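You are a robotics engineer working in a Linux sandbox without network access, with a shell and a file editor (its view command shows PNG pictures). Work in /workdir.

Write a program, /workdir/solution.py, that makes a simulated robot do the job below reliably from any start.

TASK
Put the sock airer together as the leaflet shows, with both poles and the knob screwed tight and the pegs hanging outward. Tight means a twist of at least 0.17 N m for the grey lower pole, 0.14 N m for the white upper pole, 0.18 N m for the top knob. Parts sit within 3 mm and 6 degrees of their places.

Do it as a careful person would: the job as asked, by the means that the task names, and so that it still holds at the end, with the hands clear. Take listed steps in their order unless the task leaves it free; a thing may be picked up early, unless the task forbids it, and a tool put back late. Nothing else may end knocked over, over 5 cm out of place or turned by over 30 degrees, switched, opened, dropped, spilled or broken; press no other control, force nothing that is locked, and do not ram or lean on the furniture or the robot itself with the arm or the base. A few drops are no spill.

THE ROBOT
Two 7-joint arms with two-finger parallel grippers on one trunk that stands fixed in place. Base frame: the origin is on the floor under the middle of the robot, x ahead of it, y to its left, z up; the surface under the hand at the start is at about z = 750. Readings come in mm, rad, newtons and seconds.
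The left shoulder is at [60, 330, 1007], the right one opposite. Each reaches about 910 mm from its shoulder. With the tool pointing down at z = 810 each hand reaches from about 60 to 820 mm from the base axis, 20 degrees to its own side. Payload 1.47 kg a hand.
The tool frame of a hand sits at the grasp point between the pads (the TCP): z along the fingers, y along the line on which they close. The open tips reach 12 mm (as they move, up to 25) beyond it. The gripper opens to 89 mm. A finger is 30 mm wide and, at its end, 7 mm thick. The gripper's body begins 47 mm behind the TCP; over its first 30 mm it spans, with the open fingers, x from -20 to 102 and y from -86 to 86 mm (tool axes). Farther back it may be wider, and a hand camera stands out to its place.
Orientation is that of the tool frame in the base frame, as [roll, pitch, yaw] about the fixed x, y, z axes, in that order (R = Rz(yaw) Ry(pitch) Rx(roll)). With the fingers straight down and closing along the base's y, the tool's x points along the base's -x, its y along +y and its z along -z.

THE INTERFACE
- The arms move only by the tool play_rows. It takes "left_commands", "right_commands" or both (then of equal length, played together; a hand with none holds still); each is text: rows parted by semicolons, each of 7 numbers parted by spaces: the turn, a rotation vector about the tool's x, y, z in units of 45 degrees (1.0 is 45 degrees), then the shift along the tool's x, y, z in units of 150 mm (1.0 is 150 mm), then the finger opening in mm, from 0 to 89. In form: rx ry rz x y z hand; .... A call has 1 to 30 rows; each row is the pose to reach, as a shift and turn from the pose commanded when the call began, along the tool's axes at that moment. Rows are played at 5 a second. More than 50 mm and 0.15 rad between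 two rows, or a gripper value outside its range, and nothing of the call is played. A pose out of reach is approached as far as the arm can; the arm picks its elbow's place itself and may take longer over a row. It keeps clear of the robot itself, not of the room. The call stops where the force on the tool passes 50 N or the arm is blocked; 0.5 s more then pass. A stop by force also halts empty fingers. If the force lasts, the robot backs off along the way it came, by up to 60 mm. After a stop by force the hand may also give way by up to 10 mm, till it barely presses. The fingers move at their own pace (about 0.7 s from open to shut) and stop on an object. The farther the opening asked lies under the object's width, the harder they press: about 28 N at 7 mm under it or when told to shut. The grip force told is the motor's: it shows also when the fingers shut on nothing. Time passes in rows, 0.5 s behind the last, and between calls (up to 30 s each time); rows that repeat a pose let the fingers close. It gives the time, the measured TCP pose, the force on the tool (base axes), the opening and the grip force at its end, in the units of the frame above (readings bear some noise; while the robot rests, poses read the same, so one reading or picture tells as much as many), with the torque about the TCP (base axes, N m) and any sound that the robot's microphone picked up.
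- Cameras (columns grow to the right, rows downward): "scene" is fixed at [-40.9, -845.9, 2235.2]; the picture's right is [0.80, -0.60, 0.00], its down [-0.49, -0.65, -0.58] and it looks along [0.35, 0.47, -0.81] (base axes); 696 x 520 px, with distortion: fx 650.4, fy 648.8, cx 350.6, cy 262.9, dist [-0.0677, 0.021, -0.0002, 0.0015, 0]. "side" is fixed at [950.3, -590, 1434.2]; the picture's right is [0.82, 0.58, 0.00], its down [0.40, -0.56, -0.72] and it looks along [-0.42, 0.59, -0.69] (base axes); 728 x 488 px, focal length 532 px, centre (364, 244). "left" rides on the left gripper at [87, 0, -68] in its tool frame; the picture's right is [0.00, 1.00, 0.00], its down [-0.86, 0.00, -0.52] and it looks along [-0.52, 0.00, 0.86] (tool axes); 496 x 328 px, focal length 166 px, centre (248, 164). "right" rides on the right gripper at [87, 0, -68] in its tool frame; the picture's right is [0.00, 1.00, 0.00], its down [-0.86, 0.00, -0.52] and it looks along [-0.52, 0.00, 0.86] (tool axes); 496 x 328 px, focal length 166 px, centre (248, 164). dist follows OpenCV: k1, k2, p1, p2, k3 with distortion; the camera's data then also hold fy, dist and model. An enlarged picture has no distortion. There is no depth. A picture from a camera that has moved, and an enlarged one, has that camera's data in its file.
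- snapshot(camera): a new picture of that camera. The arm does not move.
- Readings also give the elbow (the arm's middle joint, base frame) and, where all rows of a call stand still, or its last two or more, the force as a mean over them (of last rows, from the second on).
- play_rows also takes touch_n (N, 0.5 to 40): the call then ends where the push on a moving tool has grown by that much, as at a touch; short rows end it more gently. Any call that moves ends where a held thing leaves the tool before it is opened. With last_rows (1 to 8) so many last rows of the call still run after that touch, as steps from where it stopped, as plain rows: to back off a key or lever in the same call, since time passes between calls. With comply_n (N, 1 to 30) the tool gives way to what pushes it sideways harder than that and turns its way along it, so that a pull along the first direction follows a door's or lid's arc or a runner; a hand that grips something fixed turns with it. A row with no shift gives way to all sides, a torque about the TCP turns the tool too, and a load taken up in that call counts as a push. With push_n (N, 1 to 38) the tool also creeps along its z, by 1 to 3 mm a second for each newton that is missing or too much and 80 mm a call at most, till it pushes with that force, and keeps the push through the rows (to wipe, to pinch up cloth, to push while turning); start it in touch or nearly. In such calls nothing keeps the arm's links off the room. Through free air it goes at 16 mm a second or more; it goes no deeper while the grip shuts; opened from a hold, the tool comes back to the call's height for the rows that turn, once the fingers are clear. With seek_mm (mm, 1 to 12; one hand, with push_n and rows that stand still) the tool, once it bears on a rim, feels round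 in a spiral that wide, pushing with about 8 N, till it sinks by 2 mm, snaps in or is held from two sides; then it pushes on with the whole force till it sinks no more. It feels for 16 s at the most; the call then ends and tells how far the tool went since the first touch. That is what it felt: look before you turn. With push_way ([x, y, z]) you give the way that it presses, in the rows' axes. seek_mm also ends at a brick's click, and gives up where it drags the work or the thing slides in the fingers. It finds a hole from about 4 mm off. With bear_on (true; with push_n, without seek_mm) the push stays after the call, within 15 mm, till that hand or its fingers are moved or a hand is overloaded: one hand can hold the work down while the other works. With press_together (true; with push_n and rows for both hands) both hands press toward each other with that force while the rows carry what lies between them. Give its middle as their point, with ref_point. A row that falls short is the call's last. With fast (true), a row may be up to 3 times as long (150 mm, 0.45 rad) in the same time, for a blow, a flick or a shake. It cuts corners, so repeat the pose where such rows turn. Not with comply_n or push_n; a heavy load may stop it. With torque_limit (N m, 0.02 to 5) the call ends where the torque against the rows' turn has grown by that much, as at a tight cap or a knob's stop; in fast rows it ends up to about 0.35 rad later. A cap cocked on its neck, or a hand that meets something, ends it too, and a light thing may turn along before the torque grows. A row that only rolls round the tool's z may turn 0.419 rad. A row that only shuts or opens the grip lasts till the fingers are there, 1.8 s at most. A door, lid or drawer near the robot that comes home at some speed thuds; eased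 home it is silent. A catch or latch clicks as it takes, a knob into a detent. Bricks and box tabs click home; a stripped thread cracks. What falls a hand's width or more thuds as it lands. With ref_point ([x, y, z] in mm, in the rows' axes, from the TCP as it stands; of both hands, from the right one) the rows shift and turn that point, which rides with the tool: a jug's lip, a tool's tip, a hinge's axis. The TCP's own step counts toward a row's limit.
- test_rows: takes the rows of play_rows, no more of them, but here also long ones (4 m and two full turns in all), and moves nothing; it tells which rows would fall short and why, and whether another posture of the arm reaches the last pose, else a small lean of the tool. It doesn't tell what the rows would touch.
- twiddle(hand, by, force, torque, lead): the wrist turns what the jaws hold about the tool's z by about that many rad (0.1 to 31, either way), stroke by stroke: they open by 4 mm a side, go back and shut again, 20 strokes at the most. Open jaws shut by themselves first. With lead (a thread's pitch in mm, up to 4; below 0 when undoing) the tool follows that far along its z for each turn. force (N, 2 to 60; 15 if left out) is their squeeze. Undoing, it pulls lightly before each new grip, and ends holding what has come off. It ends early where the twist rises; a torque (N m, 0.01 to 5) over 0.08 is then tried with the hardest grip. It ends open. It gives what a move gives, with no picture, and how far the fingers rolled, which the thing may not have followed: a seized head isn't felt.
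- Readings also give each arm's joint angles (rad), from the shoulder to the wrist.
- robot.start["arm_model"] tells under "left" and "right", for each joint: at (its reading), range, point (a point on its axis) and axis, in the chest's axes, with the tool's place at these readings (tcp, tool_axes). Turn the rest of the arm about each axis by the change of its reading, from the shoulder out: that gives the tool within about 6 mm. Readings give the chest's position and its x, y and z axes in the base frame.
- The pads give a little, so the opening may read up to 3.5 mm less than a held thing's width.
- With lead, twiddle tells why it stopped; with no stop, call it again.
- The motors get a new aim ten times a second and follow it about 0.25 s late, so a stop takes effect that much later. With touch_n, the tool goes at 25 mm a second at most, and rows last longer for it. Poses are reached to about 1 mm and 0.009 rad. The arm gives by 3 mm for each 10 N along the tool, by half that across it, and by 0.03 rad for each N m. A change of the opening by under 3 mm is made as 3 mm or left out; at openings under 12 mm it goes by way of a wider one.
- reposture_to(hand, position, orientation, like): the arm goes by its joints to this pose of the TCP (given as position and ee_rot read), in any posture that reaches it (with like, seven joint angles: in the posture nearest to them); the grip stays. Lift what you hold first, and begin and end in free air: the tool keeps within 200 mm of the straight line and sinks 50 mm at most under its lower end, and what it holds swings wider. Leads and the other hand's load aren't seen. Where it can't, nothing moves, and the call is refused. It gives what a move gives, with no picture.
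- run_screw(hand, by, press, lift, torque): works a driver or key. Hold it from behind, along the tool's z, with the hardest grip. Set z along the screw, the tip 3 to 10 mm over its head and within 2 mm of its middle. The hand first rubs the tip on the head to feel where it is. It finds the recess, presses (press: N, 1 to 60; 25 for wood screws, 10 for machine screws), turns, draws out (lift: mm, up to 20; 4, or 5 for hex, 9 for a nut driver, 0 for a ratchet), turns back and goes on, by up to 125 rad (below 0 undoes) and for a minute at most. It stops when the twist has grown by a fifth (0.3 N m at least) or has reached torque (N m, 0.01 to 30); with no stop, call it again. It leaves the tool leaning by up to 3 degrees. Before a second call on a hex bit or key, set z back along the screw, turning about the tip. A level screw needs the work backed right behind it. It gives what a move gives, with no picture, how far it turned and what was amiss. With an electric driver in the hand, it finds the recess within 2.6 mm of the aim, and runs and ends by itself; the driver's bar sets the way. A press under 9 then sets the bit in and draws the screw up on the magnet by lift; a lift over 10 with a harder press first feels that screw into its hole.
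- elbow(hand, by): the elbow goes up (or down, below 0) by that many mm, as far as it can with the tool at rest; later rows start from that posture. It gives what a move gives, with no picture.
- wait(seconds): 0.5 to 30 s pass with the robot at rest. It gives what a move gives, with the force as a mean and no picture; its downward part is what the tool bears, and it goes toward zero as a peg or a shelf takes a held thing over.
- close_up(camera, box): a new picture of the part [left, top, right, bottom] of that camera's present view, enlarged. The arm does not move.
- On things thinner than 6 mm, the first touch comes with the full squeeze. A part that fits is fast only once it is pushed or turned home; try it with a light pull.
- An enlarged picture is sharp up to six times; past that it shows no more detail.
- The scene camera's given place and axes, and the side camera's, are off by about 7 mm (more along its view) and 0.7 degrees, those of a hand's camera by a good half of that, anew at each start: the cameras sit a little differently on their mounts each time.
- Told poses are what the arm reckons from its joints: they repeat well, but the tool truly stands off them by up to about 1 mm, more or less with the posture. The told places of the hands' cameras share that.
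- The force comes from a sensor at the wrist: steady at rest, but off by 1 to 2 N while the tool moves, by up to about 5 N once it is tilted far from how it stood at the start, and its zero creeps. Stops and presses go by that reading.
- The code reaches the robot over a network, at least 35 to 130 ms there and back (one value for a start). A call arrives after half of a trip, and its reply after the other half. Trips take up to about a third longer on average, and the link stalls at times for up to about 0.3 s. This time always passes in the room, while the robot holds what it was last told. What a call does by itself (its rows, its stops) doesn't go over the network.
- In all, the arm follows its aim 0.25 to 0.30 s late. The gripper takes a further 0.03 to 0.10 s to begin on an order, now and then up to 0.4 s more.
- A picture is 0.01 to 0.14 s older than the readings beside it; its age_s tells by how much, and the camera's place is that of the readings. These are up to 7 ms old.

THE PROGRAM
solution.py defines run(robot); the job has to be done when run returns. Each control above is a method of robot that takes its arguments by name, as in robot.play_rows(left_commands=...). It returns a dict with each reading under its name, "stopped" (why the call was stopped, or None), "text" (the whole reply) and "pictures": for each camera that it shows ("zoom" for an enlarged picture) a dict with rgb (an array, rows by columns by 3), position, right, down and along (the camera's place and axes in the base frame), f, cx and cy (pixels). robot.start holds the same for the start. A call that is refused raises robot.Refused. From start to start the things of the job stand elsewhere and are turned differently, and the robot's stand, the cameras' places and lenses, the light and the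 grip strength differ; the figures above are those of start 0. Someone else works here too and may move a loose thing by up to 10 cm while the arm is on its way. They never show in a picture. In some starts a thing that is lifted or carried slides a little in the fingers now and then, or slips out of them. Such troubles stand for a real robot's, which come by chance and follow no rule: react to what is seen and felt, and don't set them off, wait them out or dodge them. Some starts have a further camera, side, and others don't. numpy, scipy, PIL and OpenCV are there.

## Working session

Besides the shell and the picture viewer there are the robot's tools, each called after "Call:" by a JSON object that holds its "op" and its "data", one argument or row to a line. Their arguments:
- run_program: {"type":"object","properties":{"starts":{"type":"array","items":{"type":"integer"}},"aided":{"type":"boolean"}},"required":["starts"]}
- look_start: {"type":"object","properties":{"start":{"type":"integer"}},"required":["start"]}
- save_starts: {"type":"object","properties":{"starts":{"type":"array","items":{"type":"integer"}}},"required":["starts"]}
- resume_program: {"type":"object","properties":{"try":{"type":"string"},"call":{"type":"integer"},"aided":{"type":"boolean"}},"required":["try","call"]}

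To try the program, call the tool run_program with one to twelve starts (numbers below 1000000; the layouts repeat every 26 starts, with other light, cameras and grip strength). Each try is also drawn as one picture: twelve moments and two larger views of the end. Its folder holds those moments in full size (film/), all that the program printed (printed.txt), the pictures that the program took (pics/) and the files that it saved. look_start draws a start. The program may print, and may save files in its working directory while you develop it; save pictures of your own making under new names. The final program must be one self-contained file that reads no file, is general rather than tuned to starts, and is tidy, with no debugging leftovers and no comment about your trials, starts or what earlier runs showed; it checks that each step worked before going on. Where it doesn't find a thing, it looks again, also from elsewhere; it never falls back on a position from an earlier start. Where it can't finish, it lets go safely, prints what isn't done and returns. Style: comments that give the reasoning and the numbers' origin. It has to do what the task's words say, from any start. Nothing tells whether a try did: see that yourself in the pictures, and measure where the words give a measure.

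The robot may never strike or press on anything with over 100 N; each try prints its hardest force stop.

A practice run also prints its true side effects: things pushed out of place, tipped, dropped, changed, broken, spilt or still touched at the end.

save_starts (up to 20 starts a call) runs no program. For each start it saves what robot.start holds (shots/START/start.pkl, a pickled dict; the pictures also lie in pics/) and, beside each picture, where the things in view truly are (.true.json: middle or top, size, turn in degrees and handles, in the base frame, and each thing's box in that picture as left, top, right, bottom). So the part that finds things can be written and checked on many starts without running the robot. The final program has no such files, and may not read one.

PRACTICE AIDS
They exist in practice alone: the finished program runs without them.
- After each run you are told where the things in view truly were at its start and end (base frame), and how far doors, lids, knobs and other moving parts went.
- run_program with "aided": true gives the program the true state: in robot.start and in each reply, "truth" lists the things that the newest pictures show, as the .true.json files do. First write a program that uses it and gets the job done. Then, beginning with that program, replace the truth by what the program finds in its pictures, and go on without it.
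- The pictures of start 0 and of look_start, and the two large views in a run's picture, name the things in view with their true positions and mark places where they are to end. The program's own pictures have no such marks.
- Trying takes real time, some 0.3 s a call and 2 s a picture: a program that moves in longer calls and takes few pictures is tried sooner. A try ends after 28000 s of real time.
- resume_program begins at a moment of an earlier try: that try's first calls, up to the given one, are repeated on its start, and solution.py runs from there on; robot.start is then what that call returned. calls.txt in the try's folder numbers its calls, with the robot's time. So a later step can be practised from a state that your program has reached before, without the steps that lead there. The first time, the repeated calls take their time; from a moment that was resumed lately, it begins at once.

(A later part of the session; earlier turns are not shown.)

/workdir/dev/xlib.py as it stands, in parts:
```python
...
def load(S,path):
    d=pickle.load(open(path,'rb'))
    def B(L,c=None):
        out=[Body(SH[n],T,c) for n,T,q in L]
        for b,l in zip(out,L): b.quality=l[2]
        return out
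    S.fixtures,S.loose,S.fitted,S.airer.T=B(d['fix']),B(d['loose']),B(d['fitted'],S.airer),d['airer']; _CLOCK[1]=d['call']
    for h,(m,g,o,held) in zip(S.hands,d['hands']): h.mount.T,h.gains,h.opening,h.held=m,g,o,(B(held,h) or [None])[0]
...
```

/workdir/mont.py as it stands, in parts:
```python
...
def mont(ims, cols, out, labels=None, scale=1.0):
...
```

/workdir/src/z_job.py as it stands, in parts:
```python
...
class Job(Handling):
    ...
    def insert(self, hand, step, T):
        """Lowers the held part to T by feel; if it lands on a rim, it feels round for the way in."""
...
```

```bash
cd /workdir && cat src/h_handle.py dev/debug.py dev/resume.py dev/st.py dev/ed.py; cat ev lg sv
```

```text
# ----------------------------------------------------------------------------------------
# Handling: taking, passing and setting down.
# ----------------------------------------------------------------------------------------
HOVER = 45.0        # the last mm before a grasp are gone straight, by feel
TOUCH = 6.0         # N: well over the 1 to 2 N by which the force is off while the tool moves


class Handling(Survey):
    def access(self, hand, T, width, ways, part=None, need=1.0):
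        """Whether the hand can shut on a part or open at T, coming and going along the ways.

        Gives the widest opening that is clear and the joints at the first way's far end, or None.
        """
        obstacles = [body for body in self.bodies if body is not part]
        if not hand.chain.may_reach(T) or self.gap([Body(gripper(round(width)), T)], obstacles, 3, need) < need:
            return None
        for spare in (12, 7, 4):
            opening = min(WIDE_OPEN, round(width + 2 * spare))
            movers = [Body(gripper(opening), T @ shift(z=-back)) for back in (0, 10, 25, HOVER)]
            if self.gap(movers, obstacles + [part] * bool(part), 3, need) >= need:
                q = hand.chain.posture(*[pose(way) @ T for way in ways], T)
                if q is None or min(self.limb_gap(hand, joints, False) for joints in (q, hand.chain.solve(T, q))) < 8:
                    return None
                return opening, q
        return None

    def picks(self, body):
        """The ways worth trying to take a part where it lies: cost, hand, grasp and tool pose."""
        skews = (0, 0.2, -0.2) if body.shape is PEG else (0,)       # a peg rolls that far as the pads shut on it
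        for grasp, spin in itertools.product(grasps_of(body.shape), spins_of(body.shape)):
            square = body.world @ spin @ grasp.T
            for skew, hand in itertools.product(skews, self.hands) if square[2, 2] < -0.55 else ():
                T = shift(z=11 * abs(skew)) @ square @ about(tip_of(grasp.width) * Z, turn(skew * X))
                outward = T[:3, 3] - hand.chain.points[1]
                if hand.chain.may_reach(T) and (not skew or grasp.width < 15):
                    awkward = angle(T[:3, 2], -Z) + 0.1 * angle(T[:2, 0], outward[:2]) ** 2 + 8 * abs(skew)
                    yield grasp.cost + awkward + max(0, -hand.sign * T[1, 3]) / 100, hand, grasp, T

    def close_on(self, hand, T, grasp, body):
        """Goes the last way to T by feel and shuts the fingers; backs off if the part is not between them."""
        opening, began = hand.opening, T @ shift(z=5 - HOVER)
        stopped = hand.line(began, touch_n=TOUCH) or hand.line(T, 4, touch_n=TOUCH)
        if stopped and apart(hand.T, T)[0] < 3:     # the tips have met what the part lies on
            stopped = hand.line(hand.T @ shift(z=-1))
        if not stopped:
            hand.fingers(0)
        if stopped or not max(1.5, grasp.width - 5) < hand.width < grasp.width + 6:
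            width = hand.width
            hand.fingers(opening)
            hand.line(began, 10)
            raise Trouble(f"the fingers {'met something' if stopped else f'shut to {width} mm'} at the {body.shape.name}")
        body.ride_on(hand)
        hand.held, hand.grasp = body, grasp

    def pick(self, hand, body, grasp, T, opening, q):
        note("PICK", hand.side, body, "w", grasp.width, "cost", grasp.cost, grasp.final, T, opening)  #DEV
        hand.fingers(opening)
        self.travel(hand, T @ shift(z=-HOVER), q)
        # It may have been moved meanwhile. Its height is known, so one picture tells where it is.
        ground = Frame(pose(body.middle))
        body.ride_on(ground)
        relative = inv(ground.T) @ T
        quality = fit([body], [hand.look(body.middle, body.shape.radius + 5)], {ground: FLAT}, FINE, self.things)
        body.ride_on(None)
        moved = (ground.T @ relative - T)[:3, 3]
        note("hover", quality, moved, heading(ground.T) / DEG)  #DEV
        try:
            if quality < DOUBTFUL or norm(moved) > 5:
                raise Trouble(f"the {body.shape.name} is not where it was")
            self.close_on(hand, ground.T @ relative if body.shape in (ARM, PEG) else pose(moved) @ T, grasp, body)
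        except Trouble:
            self.lose(body)
            raise
        self.loose.remove(body)
        # The pads centre and square what they shut on.
        planned = min((inv(spin @ grasp.T) for spin in spins_of(body.shape)), key=lambda T: apart(T, body.T)[1])
        starts = [planned, body.T]
        stopped = hand.line(shift(z=15) @ hand.aim, 3, touch_n=12) or hand.line(shift(z=HOVER - 15) @ hand.aim, 10)
        if stopped:
            raise Trouble(f"lifting the {body.shape.name} was stopped: {stopped}")
        self.check_held(hand, starts)

    def check_held(self, hand, starts=()):
        """Measures how a part sits in the fingers, with the hand's own camera if that is enough."""
        body = hand.held
        before = body.T
        starts = [*starts, *(before @ shake for shake in shakes_of(body.shape))]
        views = [hand.look(body.middle, body.shape.radius + 8)]
        if self.measure(body, views, starts) < LIKELY:
            body.T = before
            middle = apply(hand.T, tip_of(hand.width) * Z)
            views += self.look_round(hand.other, middle, 1.6 * body.shape.radius, 2, 280, [body], leans=(50, 70))
            if body.shape.tint in ("orange", "teal", "blue"):
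                starts += [inv(hand.T) @ T for _, T in carve(body.shape, views, middle, 0.7 * body.shape.radius, self.things)]
            pivots = [about(tip_of(hand.width) * Z, turn(a * DEG * Y)) @ before for a in (25, -25, 45, -45, 70, -70)]
            self.measure(body, views, starts + pivots)
        note("held", body.quality, inv(before) @ body.T)  #DEV
        if body.quality < DOUBTFUL:
            body.T = before
            self.set_down(hand)
            raise Trouble(f"how the {body.shape.name} sits in the fingers is not to be seen")

    def let_go(self, hand, opening, carrier=None):
        """Opens the fingers, by a little first so as not to flick the part, and backs off."""
        if hand.held and hand.held.carrier is hand:
            hand.held.ride_on(carrier)
        hand.held = None
        hand.fingers(min(opening, hand.width + 8))
        hand.aim = hand.T
        hand.fingers(opening)
        hand.line(hand.aim @ shift(z=-HOVER), 10)

    def meeting(self, giver, given, taken):
        """Where the part is best passed on, above the airer's top: its pose, and each arm's joints; or None."""
        taker = giver.other
        if norm(given.pads - taken.pads) < 15 or any(
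                Body(gripper(min(WIDE_OPEN, round(given.width + more))), given.T).gap(
                    Body(gripper(min(WIDE_OPEN, round(taken.width + 20 - more))), taken.T), 5) < 4 for more in (0, 20)):
            return None
        middle = (given.pads + taken.pads) / 2
        facing = swing(given.T[:3, 2] - taken.T[:3, 2], -giver.sign * Y) @ pose(-middle)
        x, y = self.airer.T[:2, 3]
        poses = [shift(x + 20, y / 2 + aside, 1050) @ turn(yaw * DEG * Z) @ turn(roll * DEG * Y) @ facing
                 for aside in (-90, 0) for yaw in (0, 25, -25) for roll in range(0, 360, 30)]
        ahead = unit(0.4 * X - Z)
        for P in sorted(poses, key=lambda P: -round(apply(P, middle + given.T[:3, 2] + taken.T[:3, 2]) @ ahead - apply(P, middle) @ ahead, 1))[:36]:
            A, B = P @ given.T, P @ taken.T
            qa = giver.chain.posture(A, A @ shift(z=-HOVER))
            qb = None if qa is None else taker.chain.posture(B @ shift(z=-HOVER), B)
            if qb is not None:
                limbs = giver.chain.limbs(qa)[:, None] - taker.chain.limbs(taker.chain.solve(B, qb))
                hands = [Body(gripper(WIDE_OPEN), T) for T in (A, B)]
                if min((norm(limbs) - LIMB_RADII - LIMB_RADII[:, None]).min(), self.gap(hands, self.bodies),
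                       self.limb_gap(giver, qa, False), self.limb_gap(taker, qb, False)) > 20:
                    return P, qa, qb
        return None

    def hand_over(self, giver, taken, P, qa, qb):
        body, taker = giver.held, giver.other
        note("PASS", giver.side, body.shape.name, "to w", taken.width, taken.T, taken.final, P)  #DEV
        if self.hand_gap(giver, qa, 25) < 25:
            self.travel(taker, taker.home)
        self.travel(giver, P @ inv(body.T), qa)
        taker.fingers(taken.width + 20)
        self.travel(taker, P @ taken.T @ shift(z=-HOVER), qb)
        before = body.T
        self.measure(body, [hand.look(body.middle, body.shape.radius + 5) for hand in self.hands])
        note("passing", body.quality, inv(before) @ body.T)  #DEV
        if body.quality < DOUBTFUL or apart(before, body.T)[1] > 0.35:
            raise Trouble(f"the {body.shape.name} has shifted in the fingers")
        self.close_on(taker, body.world @ taken.T, taken, body)
        self.let_go(giver, giver.width + 20)
        body.T = inv(taken.T)
        self.check_held(taker)

    def set_down(self, hand):
        """Lowers what the hand holds onto a free spot, upright if it can stand, and lets go."""
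        body = hand.held
        tools = [turn(yaw * DEG * Z) @ DOWN for yaw in range(-90, 91, 45)]
        upright = [spin @ inv(body.T) for spin in spins_of(body.shape)[::2]] * (body.shape not in (ARM, PEG))
        spots = lattice(self.rack.T[:2, 3] - (130, 160), self.board.T[:2, 3] + (130, 260), 20).reshape(-1, 2)
        spots = spots[np.argsort(norm(spots - hand.home[:2, 3] - (130, 0)))]
        for group, spot in itertools.product((upright, tools), spots):
            around = circle(12) * (body.shape.radius + 5) + (*spot, TABLE_Z)
            under, over = (np.min([other.distance(around + z * Z) for other in self.bodies], 0) for z in (4, 14))
            if over.min() < 5 or under.min() < 0 <= under.max():
                continue
            for tool in group:
                placed = Body(body.shape, tool @ body.T)
                T = shift(*spot - placed.middle[:2], TABLE_Z + BOARD_THICK * (under.min() < 0) + 4 - placed.lowest) @ tool
                if access := self.access(hand, T, hand.width, [HOVER * Z, -HOVER * T[:3, 2]]):
                    note("SET DOWN", hand.side, body.shape.name, T)  #DEV
                    self.travel(hand, shift(z=HOVER) @ T, access[1])
                    hand.line(shift(z=-30) @ T, 2, touch_n=4)
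                    self.let_go(hand, access[0])
                    return self.lose(body)
        raise Trouble(f"there is no room to set the {body.shape.name} down")


import sys, time, pickle, os
np.set_printoptions(precision=2, suppress=True, linewidth=200)
_LOG = open('log.txt', 'w', buffering=1); _T0 = time.time(); _CLOCK = [0, 0]; _KEPT = []
def _fmt(a):
    if isinstance(a, (float, np.floating)): return '%.2f' % a
    if isinstance(a, np.ndarray) and a.shape == (4, 4): return 'T(%s %s)' % (a[:3, 3], (turn_of(a) / DEG).round(1))
    if isinstance(a, Body): return '<%s %s tilt%.1f yaw%.1f q%.2f>' % (a.shape.name, a.world[:3, 3].round(1), angle(a.world[:3, 2], Z) / DEG, heading(a.world) / DEG, a.quality)
    return str(a)
def note(*a): print('[%d %.0f %.0f p%d]' % (_CLOCK[1], _CLOCK[0], time.process_time(), len(_KEPT)), *map(_fmt, a), file=_LOG)
def trace(hand, control, arguments, reply):
    _CLOCK[0] = reply['clock']; _CLOCK[1] += 1
    text = [l for l in reply['text'].split('\n') if l.strip() and not l.startswith(('left_', 'right_', 'chest', 'clock', 'truth', 'hardest', 'stops so')) and 'joints allow' not in l]
    text = [l.split('; the commanded')[0] for l in text]
    opts = {k: v for k, v in arguments.items() if k not in ('hand', 'position', 'orientation', 'like', 'left_commands', 'right_commands')}
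    note('   .', hand.side[0], control[:4], opts or '', hand.T[:3, 3], 'e', (hand.T - hand.aim)[:3, 3].round(1), 'F', hand.force, 'M', hand.torque, 'w', hand.width, reply[hand.side + '_grip_force'], 'q', hand.q.round(1), *text)
def keep(hand, picture, view):
    _CLOCK[1] += 1; view.number = len(_KEPT)
    _KEPT.append(1)
    S = globals().get('_SCENE')
    state = [(b.shape.name, b.world, b.quality) for b in (S.bodies + [h.held for h in S.hands if h.held])] if S else []
    with open('views.pkl', 'ab') as f:
        pickle.dump(dict(side=hand.side, jpg=cv2.imencode('.jpg', picture['rgb'], [cv2.IMWRITE_JPEG_QUALITY, 97, cv2.IMWRITE_JPEG_SAMPLING_FACTOR, cv2.IMWRITE_JPEG_SAMPLING_FACTOR_444])[1], pic={k: v for k, v in picture.items() if k != 'rgb'}, station=view.station.T, sid=id(view.station),
                         mount=hand.mount.T, gains=hand.gains, w=hand.width, other=(hand.other.T, hand.other.width), state=state, call=_CLOCK[1]), f)
SH={s.name:s for s in (FOOT,DISH,HUB,ARM,PEG,RACK,LOWER,UPPER,DISC,KNOB,BOARD,LEAFLET,TROLLEY,LAUNDRY)}
def checkpoint(S,tag):
    B=lambda L:[(b.shape.name,b.T,b.quality) for b in L]
    pickle.dump(dict(fix=B(S.fixtures),loose=B(S.loose),fitted=B(S.fitted),seats=[S.seats[b] for b in S.fitted],airer=S.airer.T,hands=[(h.mount.T,h.gains,h.opening) for h in S.hands],call=_CLOCK[1],clock=_CLOCK[0],at=[h.T for h in S.hands]),open(f'state_{tag}.pkl','wb')); note('=== SAVED',tag)
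def restore(S,robot):
    import glob
    for path in sorted(glob.glob('/workdir/runs/*/state_*.pkl'))[::-1]:
        d=pickle.load(open(path,'rb'))
        if 'at' in d and all(apart(h.T,T)[0]<1.5 for h,T in zip(S.hands,d['at'])) and abs(d['clock']-robot.start['clock'])<40: break
    else: raise Exception('no state')
    set_state(S,d); note('RESTORED',path); return path
def set_state(S,d):
    def B(L,c=None):
        out=[Body(SH[n],T,c) for n,T,q in L]
        for b,l in zip(out,L): b.quality=l[2]
        return out
    S.fixtures,S.loose,S.fitted,S.airer.T=B(d['fix']),B(d['loose']),B(d['fitted'],S.airer),d['airer']; _CLOCK[1]=d['call']; S.board,S.rack=S.fixtures[1:3]
    for b,T in zip(S.fitted,d['seats']): S.seats[b]=min([np.eye(4)]+[s for st in STEPS if st.shape is b.shape for s in st.seats],key=lambda s:apart(s,T)[0])
    for h,(m,g,o) in zip(S.hands,d['hands']): h.mount.T,h.gains,h.opening=m,g,o
_assemble=Job.assemble
def _resume(self):
    robot=self.left.robot
    if robot.start['clock']<5: return _assemble(self)
    path=restore(self,robot)
    if 'survey' in path: self.persist(self.draw_foot)
    if path.endswith('t.pkl'): self.persist(self.tighten,[s for s in STEPS if s.shape is self.fitted[-1].shape][0])
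    self.build()
Job.assemble=_resume
_TRUTH={}
class _Proxy:
    def __init__(s,r): s._r=r
    def __getattr__(s,k):
        f=getattr(s._r,k)
        if k not in('snapshot','close_up'): return f
        def g(**kw):
            r=f(**kw); _TRUTH['now']=r.get('truth') or []; return r
        return g
_note=note
def note(*a):
    if a[0] in ('INSPECT','found','PICK') and _TRUTH.get('now'):
        b=[x for x in a if isinstance(x,Body)][0]; T=[t for t in _TRUTH['now'] if b.shape.name in t['name']]
        if T: t=min(T,key=lambda t:norm(t['centre']-b.middle)); a=(*a,'| true',(t['centre']-b.middle).round(1),t['yaw'],t['tilt'])
    _note(*a)
_run=run
def run(robot):
    try: _run(_Proxy(robot))
    except BaseException:
        import traceback; note('CRASH',traceback.format_exc()); raise
    finally: note('END')
"""exec: gives job(path) = Job with a saved state, on the mock"""
__name__='st'; exec(open('/workdir/dev/mock.py').read()); os.chdir('/tmp'); exec(compile(open('/workdir/src/z_job.py').read(),'/workdir/src/z_job.py','exec')); exec(open('/workdir/dev/debug.py').read()); _LOG=sys.stdout; trace=keep=lambda *a:None
def job(path):
    d=pickle.load(open(path if path[0]=='/' else '/workdir/runs/'+path,'rb')); B=[Body(SH[n],T) for n,T,q in d['fix']+d['loose']]+[Body(SH[n],d['airer']@T) for n,T,q in d['fitted']]
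    M=Mock(pickle.load(open('/workdir/shots/0/start.pkl','rb')),B); S=Job(M); set_state(S,d); return S
def sub(f,a,b,n=1):
    f='/workdir/'+f if '/' in f else __import__('glob').glob(f'/workdir/src/{f}_*.py')[0]
    s=open(f).read(); assert a in s,(f,a); open(f,'w').write(s.replace(a,b,n))
def func(f,name,new):
    """replace the def/class `name` by new text"""
    import re,glob
    f=glob.glob(f'/workdir/src/{f}_*.py')[0]; s=open(f).read()
    m=re.search(r'^( *)(def|class) %s\b.*\n((\1 +.*\n)|\n(?=\n*\1 +\S))*'%name,s,re.M); assert m,name
    open(f,'w').write(s[:m.start()]+new.lstrip('\n')+s[m.end():])
#!/bin/bash
# ev RUN [FROM] [TO]: the log without the calls
f=/workdir/runs/$1/log.txt; [ -f $f ] || f=/tmp/mock_$1/log.txt
sed -n "/${2:-.}/,/${3:-zzzz}/p" $f | grep -v '   \. [lr] ' | sed -E "s/ +/ /g; s/\[ /[/g; s/ \]/]/g" | cut -c1-${W:-190}
#!/bin/bash
# lg RUN FROM TO : log lines between patterns, compact
sed -n "/$2/,/$3/p" /workdir/runs/$1/log.txt | sed -E "s/ q \[[^]]*\]//; s/(left|right) joints allow a turn about the tool's z of: \[[^]]*\]//; s/ +/ /g; s/\[ /[/g; s/ \]/]/g; s/^\[([0-9]+) [0-9]+ [0-9]+ (p[0-9]+)\]/\1 \2/" | cut -c1-${W:-220}
#!/usr/bin/env python
# sv RUN n[:m] ... : views n drawn with the state as of view m (default n+1); n- = raw
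exec(open('/workdir/dev/tools.py').read())
V=loadv(sys.argv[1]); ims=[]
for a in sys.argv[2:]:
    raw=a.endswith('-'); n,*m=map(int,a.rstrip('-').split(':')); v=V[n](); B=[] if raw else [b for b in V[min(len(V)-1,m[0] if m else n+1)]().state if b.shape.tint]
    ims.append(draw(v,B,[v.other],gamma=.7))
mont.mont(ims,min(3,len(ims)) if len(ims)!=4 else 2,'/workdir/pics/a.png',sys.argv[2:])
```

```bash
cd /workdir && cat dev/mock.py; ls; ls runs | tail -20; ls pics | head -50
```

```text
"""Kinematic stand-in for the robot: python dev/mock.py LAYOUT ; runs /workdir/solution.py in /tmp/mock_N"""
exec(open('/workdir/dev/tools.py').read())
import runpy
SH={s.name:s for s in (FOOT,DISH,HUB,ARM,PEG,RACK,LOWER,UPPER,DISC,KNOB,BOARD,LEAFLET,TROLLEY,LAUNDRY)}
def _vis():
    V={}; cyl=lambda s,r,a,b,n=32:s.prism(circle(n)[:,:2]*r,a,b,edges=False)
    V['foot']=cyl(cyl(Shape(''),74.3,0,13.2,48),4.05,13,33.4,16)
    s=cyl(Shape(''),56.5,0,3.5)
    for k in range(36): s.prism([(54,0),(56.4,0),(60.9,18),(57.9,18)],-5.3,5.3,turn(Z*k*10*DEG)@ACROSS,edges=False)
    V['dish']=s; s=cyl(cyl(Shape(''),40,0,18),12.3,18,28)
    for T in SIXTHS:
        a=np.linspace(6.17,53.83,6)*DEG; s.prism([(7.45,4.3)]+list(zip(40*np.cos(a),40*np.sin(a))),18,28,T,edges=False)
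    V['hub']=s
    for sh in (LOWER,UPPER,DISC,KNOB):
        s=Shape('')
        for c,_,_ in sh.blocks: cyl(s,norm(c[0,:2]),c[:,2].min(),c[:,2].max(),24)
        V[sh.name]=s
    return {k:v.done() for k,v in V.items()}
VIS=_vis(); COL=dict(dark=(45,45,48),blue=(40,70,130),teal=(25,100,95),white=(190,190,185),orange=(150,80,25),wood=(110,88,60))
def render(C,f,c,bodies):
    g=np.stack(np.meshgrid(np.arange(496),np.arange(328)),-1); d=(np.dstack([(g-c+.5)/f,np.ones((328,496))])@C[:3,:3].T).astype('float32'); e=C[:3,3]
    depth=np.where(d[...,2]<0,(750-e[2])/np.minimum(d[...,2],-1e-6),1e9).astype('float32'); im=np.full((328,496,3),112,'float32'); L=unit([.3,.45,.85]); Ci=inv(C)
    for b in bodies:
        if not b.shape.tint: continue
        W=b.world
        for corners,N,o in VIS.get(b.shape.name,b.shape).blocks:
            p=apply(Ci@W,corners)
            if p[:,2].max()<5: continue
            if p[:,2].min()>2:
                u=c+f*p[:,:2]/p[:,2:]; a=np.maximum(0,u.min(0)-1).astype(int); z=np.minimum((496,328),u.max(0)+2).astype(int)
                if (z<=a).any(): continue
            else: a,z=(0,0),(496,328)
            sl=np.s_[a[1]:z[1],a[0]:z[0]]; Nw=(N@W[:3,:3].T).astype('float32'); gap=(o-N@apply(inv(W),e)).astype('float32'); rate=np.tensordot(Nw,d[sl],(1,2)); rate[rate==0]=1e-9; at=gap[:,None,None]/rate
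            en=np.where(rate<0,at,0); t=en.max(0); hit=(t<np.where(rate>0,at,1e9).min(0))&(t<depth[sl])&(t>0)
            depth[sl][hit]=t[hit]; im[sl][hit]=(.7+.35*(Nw@L))[en[:,hit].argmax(0)][:,None]*np.array(COL[b.shape.tint])*(.3 if b.shape.name=='hand' else 1)
    return np.clip(cv2.GaussianBlur(im,(0,0),.7),0,255).astype('uint8')
class Refused(Exception): pass
class Mock:
    Refused=Refused
    def __init__(s,start,bodies):
        s.bodies=bodies; s.clock=0; s.base=start; s.H={}; s.n=0; s.stack=[b for b in bodies if b.shape is FOOT]
        for side in('left','right'):
            h=Frame(np.eye(4)); h.chain=Chain(start,side); h.q=np.array(start[side+'_joint angles']); h.T=h.chain.forward(h.q)[0]; h.w=89; h.held=None; h.side=side; s.H[side]=h
        s.start={**start,**s.reply()}
    def reply(s,stopped=None,text=''):
        r=dict(clock=s.clock,stopped=stopped,text=text+(stopped or ''),pictures={}); s.n+=1
        for k,h in s.H.items():
            r|={k+'_position':h.T[:3,3].round(1),k+'_ee_rot':Rotation.from_matrix(h.T[:3,:3]).as_euler('xyz').round(3),k+'_force':[0,0,0],k+'_wrist_torque':[0,0,0],k+'_grip_width':round(h.w,1),k+'_grip_force':0,k+'_joint angles':h.q}
        return r
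    def check(s,h):
        G=Body(gripper(round(h.w)),h.T); o=s.H['left' if h.side=='right' else 'right']
        for b in s.bodies+[Body(gripper(round(o.w)),o.T)]:
            if b is not h.held and G.gap(b,3)<-2.2: print('MOCK HIT',s.n,h.side,b.shape.name,G.gap(b,3).round(1)); return True
    def seat(s,b):
        F=s.stack[0].world; p=apply(inv(F),b.world[:3,3]); z=SEATS.get(b.shape)
        if z is not None and abs(norm(p[:2])-{ARM:22,PEG:120}.get(b.shape,0))<4 and p[2]>z-5: return p[2]-z,True
        return apply(b.world,b.shape.corners)[:,2].min()-750,False
    def play_rows(s,left_commands=None,right_commands=None,touch_n=None,push_n=None,**kw):
        h=s.H['left' if left_commands else 'right']; rows=np.array([r.split() for r in (left_commands or right_commands).split(';')],float); T0=h.T.copy(); assert len(rows)<=30
        s.clock+=.7; hit=False
        for r in rows:
            T=T0@pose(r[3:6]*150)@turn(r[:3]*45*DEG); d,a=apart(T,h.T); assert d<=50.1 and a<=.15,(d,a); assert 0<=r[6]<=89
            q=h.chain.solve(T,h.q); q=h.chain.posture(T) if q is None and s.n<6 else q; s.clock+=max(.2,d/25 if touch_n else 0)
            if q is None or (np.abs(q)>3.06).any(): print('MOCK REACH',s.n); return s.reply(text='out of reach')
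            down=T[2,3]<h.T[2,3]-.01; h.T,h.q=T,q
            if h.held and h.held.carrier is h and h.held.shape is not FOOT and (touch_n or push_n):
                over,_=s.seat(h.held)
                if over<0 and down or push_n: h.T=shift(z=-over)@h.T; return s.reply(None if push_n else 'touch')
            F=s.stack[0]; p=apply(inv(h.T),apply(F.T,30*Z))
            if len(s.stack)==1 and h.w==20 and abs(p[0])<15 and 6<abs(p[1])<14 and 0<p[2]<25: F.T=shift(*(h.T[:2,1]*(np.sign(p[1])*6-p[1])))@F.T
            s.grip(h,r[6]); hit=hit or s.check(h)
        return s.reply()
    def grip(s,h,o):
        other=s.H['left' if h.side=='right' else 'right']
        if h.held and o>h.w+1:
            b=h.held; h.held=None; W=b.world
            if other.held is b: b.carrier=other; b.T=inv(other.T)@W
            else: b.carrier=None; b.T=W
        if h.held: return
        if o<h.w:
            for b in s.bodies:
                p=apply(inv(h.T)@b.world,dense(b.shape)); t=tip_of(o+7); p=p[(abs(p[:,0])<15)&(abs(p[:,1])<h.w/2+.5)&(p[:,2]<t)&(p[:,2]>t-37)]
                if len(p) and np.ptp(p[:,1])>o:
                    h.w=np.ptp(p[:,1])-.5; h.held=b
                    if b.carrier is None: b.T=shift(y=-(p[:,1].max()+p[:,1].min())/2)@inv(h.T)@b.T; b.carrier=h
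                    return
        h.w=o
    def reposture_to(s,hand,position,orientation,like):
        h=s.H[hand]; T=pose(position,Rotation.from_euler('xyz',orientation).as_matrix()); q=h.chain.solve(T,np.array(like)); s.clock+=1+np.abs(q-h.q).max()/.8; h.T,h.q=T,q; s.check(h); return s.reply()
    def wait(s,seconds): s.clock+=seconds; return s.reply()
    def twiddle(s,hand,by,force=15,torque=None,lead=None):
        h=s.H[hand]; s.grip(h,0) if not h.held else 0; s.clock+=20
        if h.held: h.T=shift(z=-s.seat(h.held)[0])@h.T
        s.grip(h,h.w+8); return s.reply(text=TWIDDLE_TEXT)
    def close_up(s,camera,box):
        h=s.H.get(camera,s.H['left']); C=h.T@CAMERA_MOUNT; k=min(496/(box[2]-box[0]),328/(box[3]-box[1])); c=np.array([248,164])+k*(np.array([248,164])-[(box[0]+box[2])/2,(box[1]+box[3])/2]); s.n+=1; s.clock+=.5
        B=s.bodies+[Body(gripper(round(g.w),g is not h),g.T) for g in s.H.values()]
        return dict(pictures=dict(zoom=dict(rgb=render(C,FOCAL*k,c,B),position=C[:3,3],right=C[:3,0],down=C[:3,1],along=C[:3,2],f=FOCAL*k,cx=c[0],cy=c[1])))
    def snapshot(s,camera): return dict(pictures={camera:s.close_up(camera,[0,0,496,328])['pictures']['zoom']})
@functools.cache
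def dense(sh):
    p=lattice(sh.low,sh.high,1. if sh.radius<50 else 2.).reshape(-1,3) if sh.radius<100 else sh.wire
    return np.vstack([p[abs(sh.distance(p)+.7)<.7],sh.wire])
SEATS={DISH:15.8,LOWER:19.7,UPPER:89.7,HUB:153.7,ARM:171.7,DISC:181.7,KNOB:197.7,PEG:181.5}; TWIDDLE_TEXT='stopped: the twist at the wrist rose to the torque asked for'
if os.path.exists('/workdir/dev/mock_more.py'): exec(open('/workdir/dev/mock_more.py').read())
if __name__=='__main__':
    n=int(sys.argv[1]); B=[Body(SH[k],T) for k,T in pickle.load(open(f'/workdir/dev/layouts/{n}.pkl','rb'))]
    os.makedirs(f'/tmp/mock_{n}',exist_ok=True); os.chdir(f'/tmp/mock_{n}'); os.system('rm -f views.pkl')
    M=Mock(pickle.load(open('/workdir/shots/0/start.pkl','rb')),B); runpy.run_path('/workdir/solution.py')['run'](M); print('mock',n,'done: clock %.0f calls %d cpu %.0f'%(M.clock,M.n,time.process_time()))
build.py
dev
ev
lg
mont.py
pics
runs
shots
solution.py
src
start0
sv
006_start10
006_start11
006_start2
006_start3
006_start4
006_start5
006_start6
006_start7
006_start8
006_start9
007_start0
007_start1
007_start7
008_start1
008_start4
009_start1
010_start0
010_start1
010_start2
010_start4
a.png
b.png
```

View /workdir/start0/pics/000_side.png

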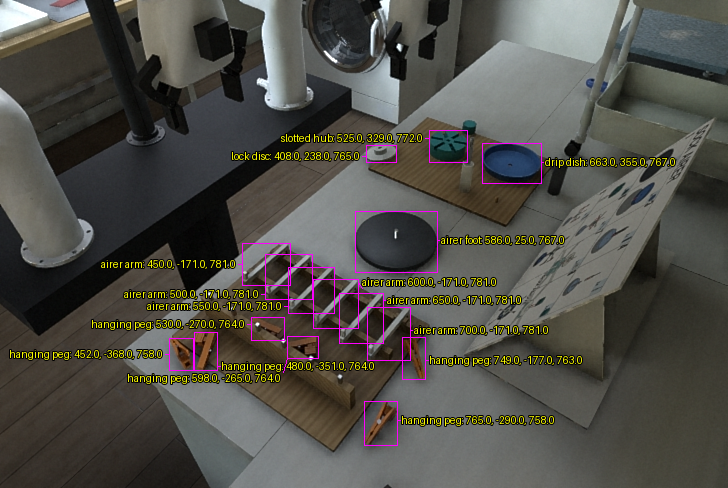

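```bash
cd /workdir; cat build.py; ls dev dev/layouts shots
```

```text
"""build.py [main.py] -> dev build with debug; build.py final -> tidy build"""
import sys,glob
final=sys.argv[1:]==['final']
text=''.join(open(f).read() for f in sorted(glob.glob('/workdir/src/[a-z]_*.py')))
if final: text=''.join(l for l in text.splitlines(True) if not l.rstrip().endswith('#DEV')).rstrip()+'\n'
else: text+='\n'+open('/workdir/dev/debug.py').read()+''.join(open(f).read() for f in sys.argv[1:])
compile(text,'solution.py','exec'); open('/workdir/solution.py','w').write(text); print(len(text.splitlines()),'lines')
dev:
base0.py
debug.py
ed.py
kin0.py
layouts
mock.py
mounts6.pkl
resume.py
st.py
t.py
tools.py
x1.py
x2.py
x3.py
xlib.py

dev/layouts:
0.pkl
1.pkl
10.pkl
11.pkl
4.pkl

shots:
0
1
10
11
12
2
3
4
5
6
7
8
9
```

```bash
cd /workdir && ./ev 010_start4 "SAVED arm6" | head -70; cat runs/010_start4/printed.txt | tail -5; ls runs/010_start4 | head -30
```

```text
[260 540 38 p74] === SAVED arm6
[260 540 38 p74] PICK right <arm [449.3 -220.3 778.5] tilt0.1 yaw-89.9 q0.96> w 8 cost 0 True T([449.34 -262.34 800.34] [-127.1 -127.3 0.]) 32 | true [0.7 -0.2 -0.9] -90.00 0
[265 546 38 p75] hover 0.96 [0.72 0.62 0.02] -0.16
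[271 554 38 p76] held 0.91 T([0.58 -0.38 -5.83] [1. -5.6 0.8])
[271 554 38 p76] FIT right arm [-22. 0. 171.7] T([406.55 -55.15 945.28] [-178.4 -5.5 -8.7])
[284 575 40 p79] airer 0.81 T([472.74 -49.09 749.56] [-0. 0. 4.1]) 13 [0.45, 0.84, 0.38, 0.73, 0.9]
[284 575 41 p79] lined up 3 0.96 T([-0.19 0.41 5.54] [-0. 5.5 -0.5]) base 0.97 T([0.4 -0.09 1.46] [-0. 0. 0.]) 749.88
[290 586 41 p79] proud [0.36 0.36 2.09]
[291 602 41 p79] proud after seek [-2.64 -4.54 -4.21]
[296 605 41 p81] airer 0.80 T([472.56 -49.05 749.82] [-0. 0. 7.6]) 13 [0.77, 0.72, 0.12, 0.73, 0.87]
[296 605 41 p81] INSPECT <arm [450.1 -52.4 926.4] tilt3.9 yaw-172.3 q0.96> T([1.16 0.24 3.38] [0.1 3.9 0.1]) z 176.5 | true [1.1 0.1 -0.4] -172.00 4
[296 605 41 p81] TROUBLE the arm does not sit in its place
[296 605 41 p81] PICK right <arm [450.1 -52.4 926.4] tilt3.9 yaw-172.3 q0.96> w 8 cost 0 True T([407.06 -58.1 945.37] [-179.4 -12. -6.]) 32 | true [1.1 0.1 -0.4] -172.00 4
[299 608 41 p82] hover 0.95 [0.11 -0.04 0.] -0.03
[305 616 42 p83] held 0.89 T([-1.66 -0.25 0.74] [0.1 -0.2 0.3])
[305 616 42 p83] FIT right arm [11. 19.05 171.7] T([497.52 11.94 942.86] [99.9 -149.5 0.2])
[318 633 42 p86] airer 0.86 T([472.53 -49.29 749.67] [-0. 0. 8.2]) 1 [0.55, 0.8, 0.55, 0.76, 0.97]
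[318 633 43 p86] lined up 3 0.94 T([0.78 0.15 -0.82] [-0.1 -0.4 0.2]) base 0.97 T([0.33 -0.17 1.46] [0. -0. 0.]) 749.91
[324 643 43 p86] proud [-0.64 0.27 1.55]
[325 660 43 p86] proud after seek [-1.24 2.07 -3.45]
[330 664 43 p88] airer 0.80 T([472.08 -49.45 749.81] [0. 0. 8.8]) 1 [0.72, 0.82, 0.63, 0.5, 0.95]
[330 664 43 p88] INSPECT <arm [480.2 -28.8 926.2] tilt3.6 yaw68.9 q0.91> T([0.17 0.29 3.21] [0.4 3.6 0.1]) z 176.4 | true [0.6 0.6 -0.4] 69.00 4
[330 664 43 p88] TROUBLE the arm does not sit in its place
[330 664 43 p88] PICK right <arm [480.2 -28.8 926.2] tilt3.6 yaw68.9 q0.91> w 8 cost 0 True T([495.87 11.53 945.4] [147. 100.8 -4.9]) 32 | true [0.6 0.6 -0.4] 69.00 4
[334 670 43 p89] hover 0.90 [0.75 0.63 0.01] -0.19
[340 678 43 p90] held 0.89 T([1.88 -0.05 2.03] [-0.6 -0.9 0.1])
[340 678 43 p90] FIT right arm [22. 0. 171.7] T([533.57 -39.85 941.19] [-179. -13.9 1.4])
[352 693 44 p93] airer 0.80 T([471.94 -49.48 749.72] [0. 0. 8.9]) 1 [0.83, 0.75, 0.8, 0.51, 0.96]
[352 693 44 p93] lined up 3 0.93 T([-2.47 0.12 -1.91] [-0.2 1.1 0.1]) base 0.96 T([0.04 -0.49 1.27] [0. -0. 0.]) 749.98
[358 703 44 p93] proud [0.29 0.37 1.41]
[363 706 44 p95] airer 0.81 T([471.65 -48.92 749.92] [0. 0. 9.5]) 1 [0.88, 0.77, 0.82, 0.59, 0.93]
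[363 706 44 p95] INSPECT <arm [493.5 -45.8 926.2] tilt3.8 yaw9.4 q0.94> T([0.07 -0.04 3.31] [-0.5 3.8 -0.1]) z 176.3 | true [0.5 0.5 -0.3] 9.00 4
[363 706 44 p95] TROUBLE the arm does not sit in its place
[363 706 44 p95] PICK right <arm [493.5 -45.8 926.2] tilt3.8 yaw9.4 q0.94> w 8 cost 0 True T([536.25 -38.5 945.3] [178.5 14.7 -5.7]) 32 | true [0.5 0.5 -0.3] 9.00 4
[366 709 45 p96] hover 0.94 [1.17 -0.02 0.01] 0.04
[372 717 45 p97] held 0.89 T([2.46 -0.18 1.98] [0.4 -0.5 0.2])
[372 717 45 p97] FIT right arm [22. 0. 171.7] T([532.98 -38.51 941.46] [179. 14.7 -0.9])
[383 730 45 p100] airer 0.84 T([472.66 -48.8 749.68] [-0. 0. 10.3]) 1 [0.83, 0.77, 0.74, 0.69, 0.94]
[383 730 46 p100] lined up 3 0.91 T([-2.83 -0.1 -1.34] [-0.9 1.3 -0.1]) base 0.96 T([0.07 -0.28 1.35] [-0. 0. 0.]) 749.72
[389 741 46 p100] proud [-0.09 -0.17 1.62]
[390 758 46 p100] proud after seek [0.81 -0.97 -3.78]
[395 762 46 p102] airer 0.83 T([471.64 -49.38 749.96] [-0. 0. 8.7]) 1 [0.85, 0.68, 0.83, 0.72, 0.95]
[395 762 46 p102] INSPECT <arm [492.6 -46.6 925.3] tilt2.2 yaw8.8 q0.91> T([-0.95 -0.17 2.26] [-0.8 2. 0.1]) z 175.3 | true [1.4 0.8 -0.9] 9.00 4
[395 762 46 p102] TROUBLE the arm does not sit in its place
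[395 762 46 p102] PICK right <arm [492.6 -46.6 925.3] tilt2.2 yaw8.8 q0.91> w 8 cost 0 True T([534.78 -39.69 945.62] [178.4 13.8 -3.1]) 32 | true [1.4 0.8 -0.9] 9.00 4
[398 764 47 p103] hover 0.92 [0.71 0.18 -0.] 0.06
[404 772 47 p104] held 0.90 T([2. 0.36 1.21] [0.2 1.4 0.1])
[404 772 47 p104] FIT right arm [22. 0. 171.7] T([532.8 -40. 942.91] [179.4 13.4 2.3])
[415 786 47 p107] airer 0.87 T([471.86 -49.44 749.81] [-0. 0. 8.7]) 1 [0.85, 0.76, 0.83, 0.69, 0.97]
[415 786 47 p107] lined up 3 0.92 T([-0.89 -0.09 -0.39] [-0.1 0.2 0.]) base 0.97 T([-0.2 -0.26 1.07] [-0.1 -0. 0.1]) 750.30
[421 795 47 p107] proud [0.85 -0.45 0.83]
[426 799 47 p109] airer 0.87 T([472.11 -49.09 750.15] [-0. -0. 8.2]) 1 [0.84, 0.79, 0.89, 0.77, 0.95]
[426 799 48 p109] INSPECT <arm [494.2 -46.3 926.3] tilt3.7 yaw8.3 q0.94> T([0.43 -0.24 3.33] [-0.3 3.7 0.]) z 176.1 | true [-0.3 -0. -0.4] 8.00 4
[426 799 48 p109] TROUBLE the arm does not sit in its place
[426 799 48 p109] PICK right <arm [494.2 -46.3 926.3] tilt3.7 yaw8.3 q0.94> w 8 cost 0 True T([537.01 -39.89 945.4] [178.8 13. -5.7]) 32 | true [-0.3 -0. -0.4] 8.00 4
[429 801 48 p110] hover 0.92 [0.75 -0.07 0.] -0.05
[435 810 48 p111] held 0.81 T([0.63 -0.07 3.9] [0.4 1.3 0.1])
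[435 810 48 p111] FIT right arm [22. 0. 171.7] T([534.96 -39.86 940.42] [179.1 12.8 2.2])
[446 823 49 p114] airer 0.87 T([472.01 -49.35 749.96] [-0. 0. 7.8]) 13 [0.84, 0.75, 0.77, 0.79, 0.94]
[446 823 50 p114] lined up 3 0.92 T([-1.46 -0.18 -3.9] [-0.3 -1.4 0.2]) base 0.95 T([-0.35 -0.3 0.92] [-0.1 0. 0.1]) 750.27
[452 834 50 p114] proud [0.38 0.34 1.71]
[453 851 50 p114] proud after seek [2.38 -0.46 -3.29]
[458 855 50 p116] airer 0.79 T([471.72 -49.16 750.35] [-0. 0. 6.3]) 1 [0.78, 0.67, 0.65, 0.66, 0.95]
[458 855 51 p116] INSPECT <arm [492.7 -47.2 925.4] tilt1.6 yaw6.7 q0.88> T([-0.56 -0.12 2.42] [-0.6 1.4 0.3]) z 175.0 | true [1. 0.2 -1.5] 7.00 4
[458 855 51 p116] TROUBLE the arm does not sit in its place
[463 864 51 p116] END
Not done: the arm does not sit in its place
calls.txt
film
film.png
log.txt
pics
printed.txt
solution.py
state_arm6.pkl
state_dish1.pkl
state_grey1.pkl
state_greyt.pkl
state_hub1.pkl
state_survey.pkl
state_whit1.pkl
state_whitt.pkl
views.pkl
```

```bash
cd /workdir && ls runs; ls runs/001_start0/pics runs/002_start0/pics 2>/dev/null | head -40; python - <<'E'
import json
d=json.load(open('/workdir/shots/0/pics/000_side.true.json')) if __import__('os').path.exists('/workdir/shots/0/pics/000_side.true.json') else None
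print(json.dumps(d)[:1500])
E
```

```text
001_start0
003_start4
004_start2
005_start0
005_start1
005_start3
005_start4
006_start0
006_start1
006_start10
006_start11
006_start2
006_start3
006_start4
006_start5
006_start6
006_start7
006_start8
006_start9
007_start0
007_start1
007_start7
008_start1
008_start4
009_start1
010_start0
010_start1
010_start2
010_start4
runs/001_start0/pics:
000_left.json
000_left.png
000_right.json
000_right.png
000_scene.json
000_scene.png
000_side.json
000_side.png
001_zoom.json
001_zoom.png
002_zoom.json
002_zoom.png
003_zoom.json
003_zoom.png
004_zoom.json
004_zoom.png
005_zoom.json
005_zoom.png
006_zoom.json
006_zoom.png
007_zoom.json
007_zoom.png
008_zoom.json
008_zoom.png
{"time_s": 0.0, "things": [{"name": "airer foot", "centre": [586.0, 25.0, 767.0], "size": [150.0, 150.0, 34.0], "yaw": -131.0, "tilt": 0, "foot_top_z": [750.0, 784.0], "box": [355, 211, 437, 272]}, {"name": "drip dish", "centre": [663.0, 355.0, 767.0], "size": [122.0, 122.0, 18.0], "yaw": 90.0, "tilt": 0, "foot_top_z": [758.0, 776.0], "box": [482, 143, 541, 183]}, {"name": "slotted hub", "centre": [525.0, 329.0, 772.0], "size": [79.0, 80.0, 28.0], "yaw": 76.0, "tilt": 0, "foot_top_z": [758.0, 786.0], "box": [429, 130, 467, 162]}, {"name": "lock disc", "centre": [408.0, 238.0, 765.0], "size": [68.0, 68.0, 16.0], "yaw": 127.0, "tilt": 12, "foot_top_z": [747.0, 782.0], "box": [366, 145, 396, 162]}, {"name": "airer arm", "centre": [450.0, -171.0, 781.0], "size": [107.0, 8.0, 43.0], "yaw": -90.0, "tilt": 0, "foot_top_z": [760.0, 803.0], "box": [242, 243, 290, 285]}, {"name": "hanging peg", "centre": [452.0, -368.0, 758.0], "size": [29.0, 17.0, 60.0], "yaw": 163.0, "tilt": 66, "foot_top_z": [733.0, 783.0], "box": [169, 338, 193, 370]}, {"name": "airer arm", "centre": [500.0, -171.0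, 781.0], "size": [107.0, 8.0, 43.0], "yaw": -90.0, "tilt": 0, "foot_top_z": [760.0, 803.0], "box": [265, 254, 312, 299]}, {"name": "hanging peg", "centre": [480.0, -351.0, 764.0], "size": [29.0, 17.0, 60.0], "yaw": 28.0, "tilt": 86, "foot_top_z": [754.0, 775.0], "box": [194, 332, 217, 370]}, {"name": "airer arm", "centre": [550.0, -171.0, 781.0], "size": [107.0, 8.0, 43.0], "yaw": -90.0, "tilt": 0, "foot
```

```bash
cd /workdir && cat mont.py | head -20; python - <<'E'
import sys; sys.path.insert(0,'/workdir')
import mont, numpy as np
from PIL import Image
ims=[np.array(Image.open(f'/workdir/runs/001_start0/pics/00{i}_zoom.png').convert('RGB')) for i in range(1,9)]
print([im.shape for im in ims])
mont.mont(ims,4,'/workdir/pics/a.png',[str(i) for i in range(1,9)])
E
```

```text
import sys, numpy as np
from PIL import Image, ImageDraw
def mont(ims, cols, out, labels=None, scale=1.0):
    ims=[Image.open(i).convert('RGB') if isinstance(i,str) else (Image.fromarray(i) if isinstance(i,np.ndarray) else i) for i in ims]
    if scale!=1: ims=[i.resize((int(i.width*scale),int(i.height*scale)),Image.LANCZOS) for i in ims]
    w=max(i.width for i in ims); h=max(i.height for i in ims)
    rows=(len(ims)+cols-1)//cols
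    M=Image.new('RGB',(w*cols,h*rows))
    d=ImageDraw.Draw(M)
    for k,i in enumerate(ims):
        M.paste(i,((k%cols)*w,(k//cols)*h))
        if labels: d.text(((k%cols)*w+3,(k//cols)*h+3),str(labels[k]),fill=(255,255,0))
    M.save(out)
if __name__=='__main__':
    mont(sys.argv[4:],int(sys.argv[2]),sys.argv[1],labels=[a.split('/')[-1] for a in sys.argv[4:]],scale=float(sys.argv[3]))
[(517, 696, 3), (517, 696, 3), (517, 696, 3), (517, 696, 3), (517, 696, 3), (488, 728, 3), (488, 728, 3), (488, 728, 3)]
```

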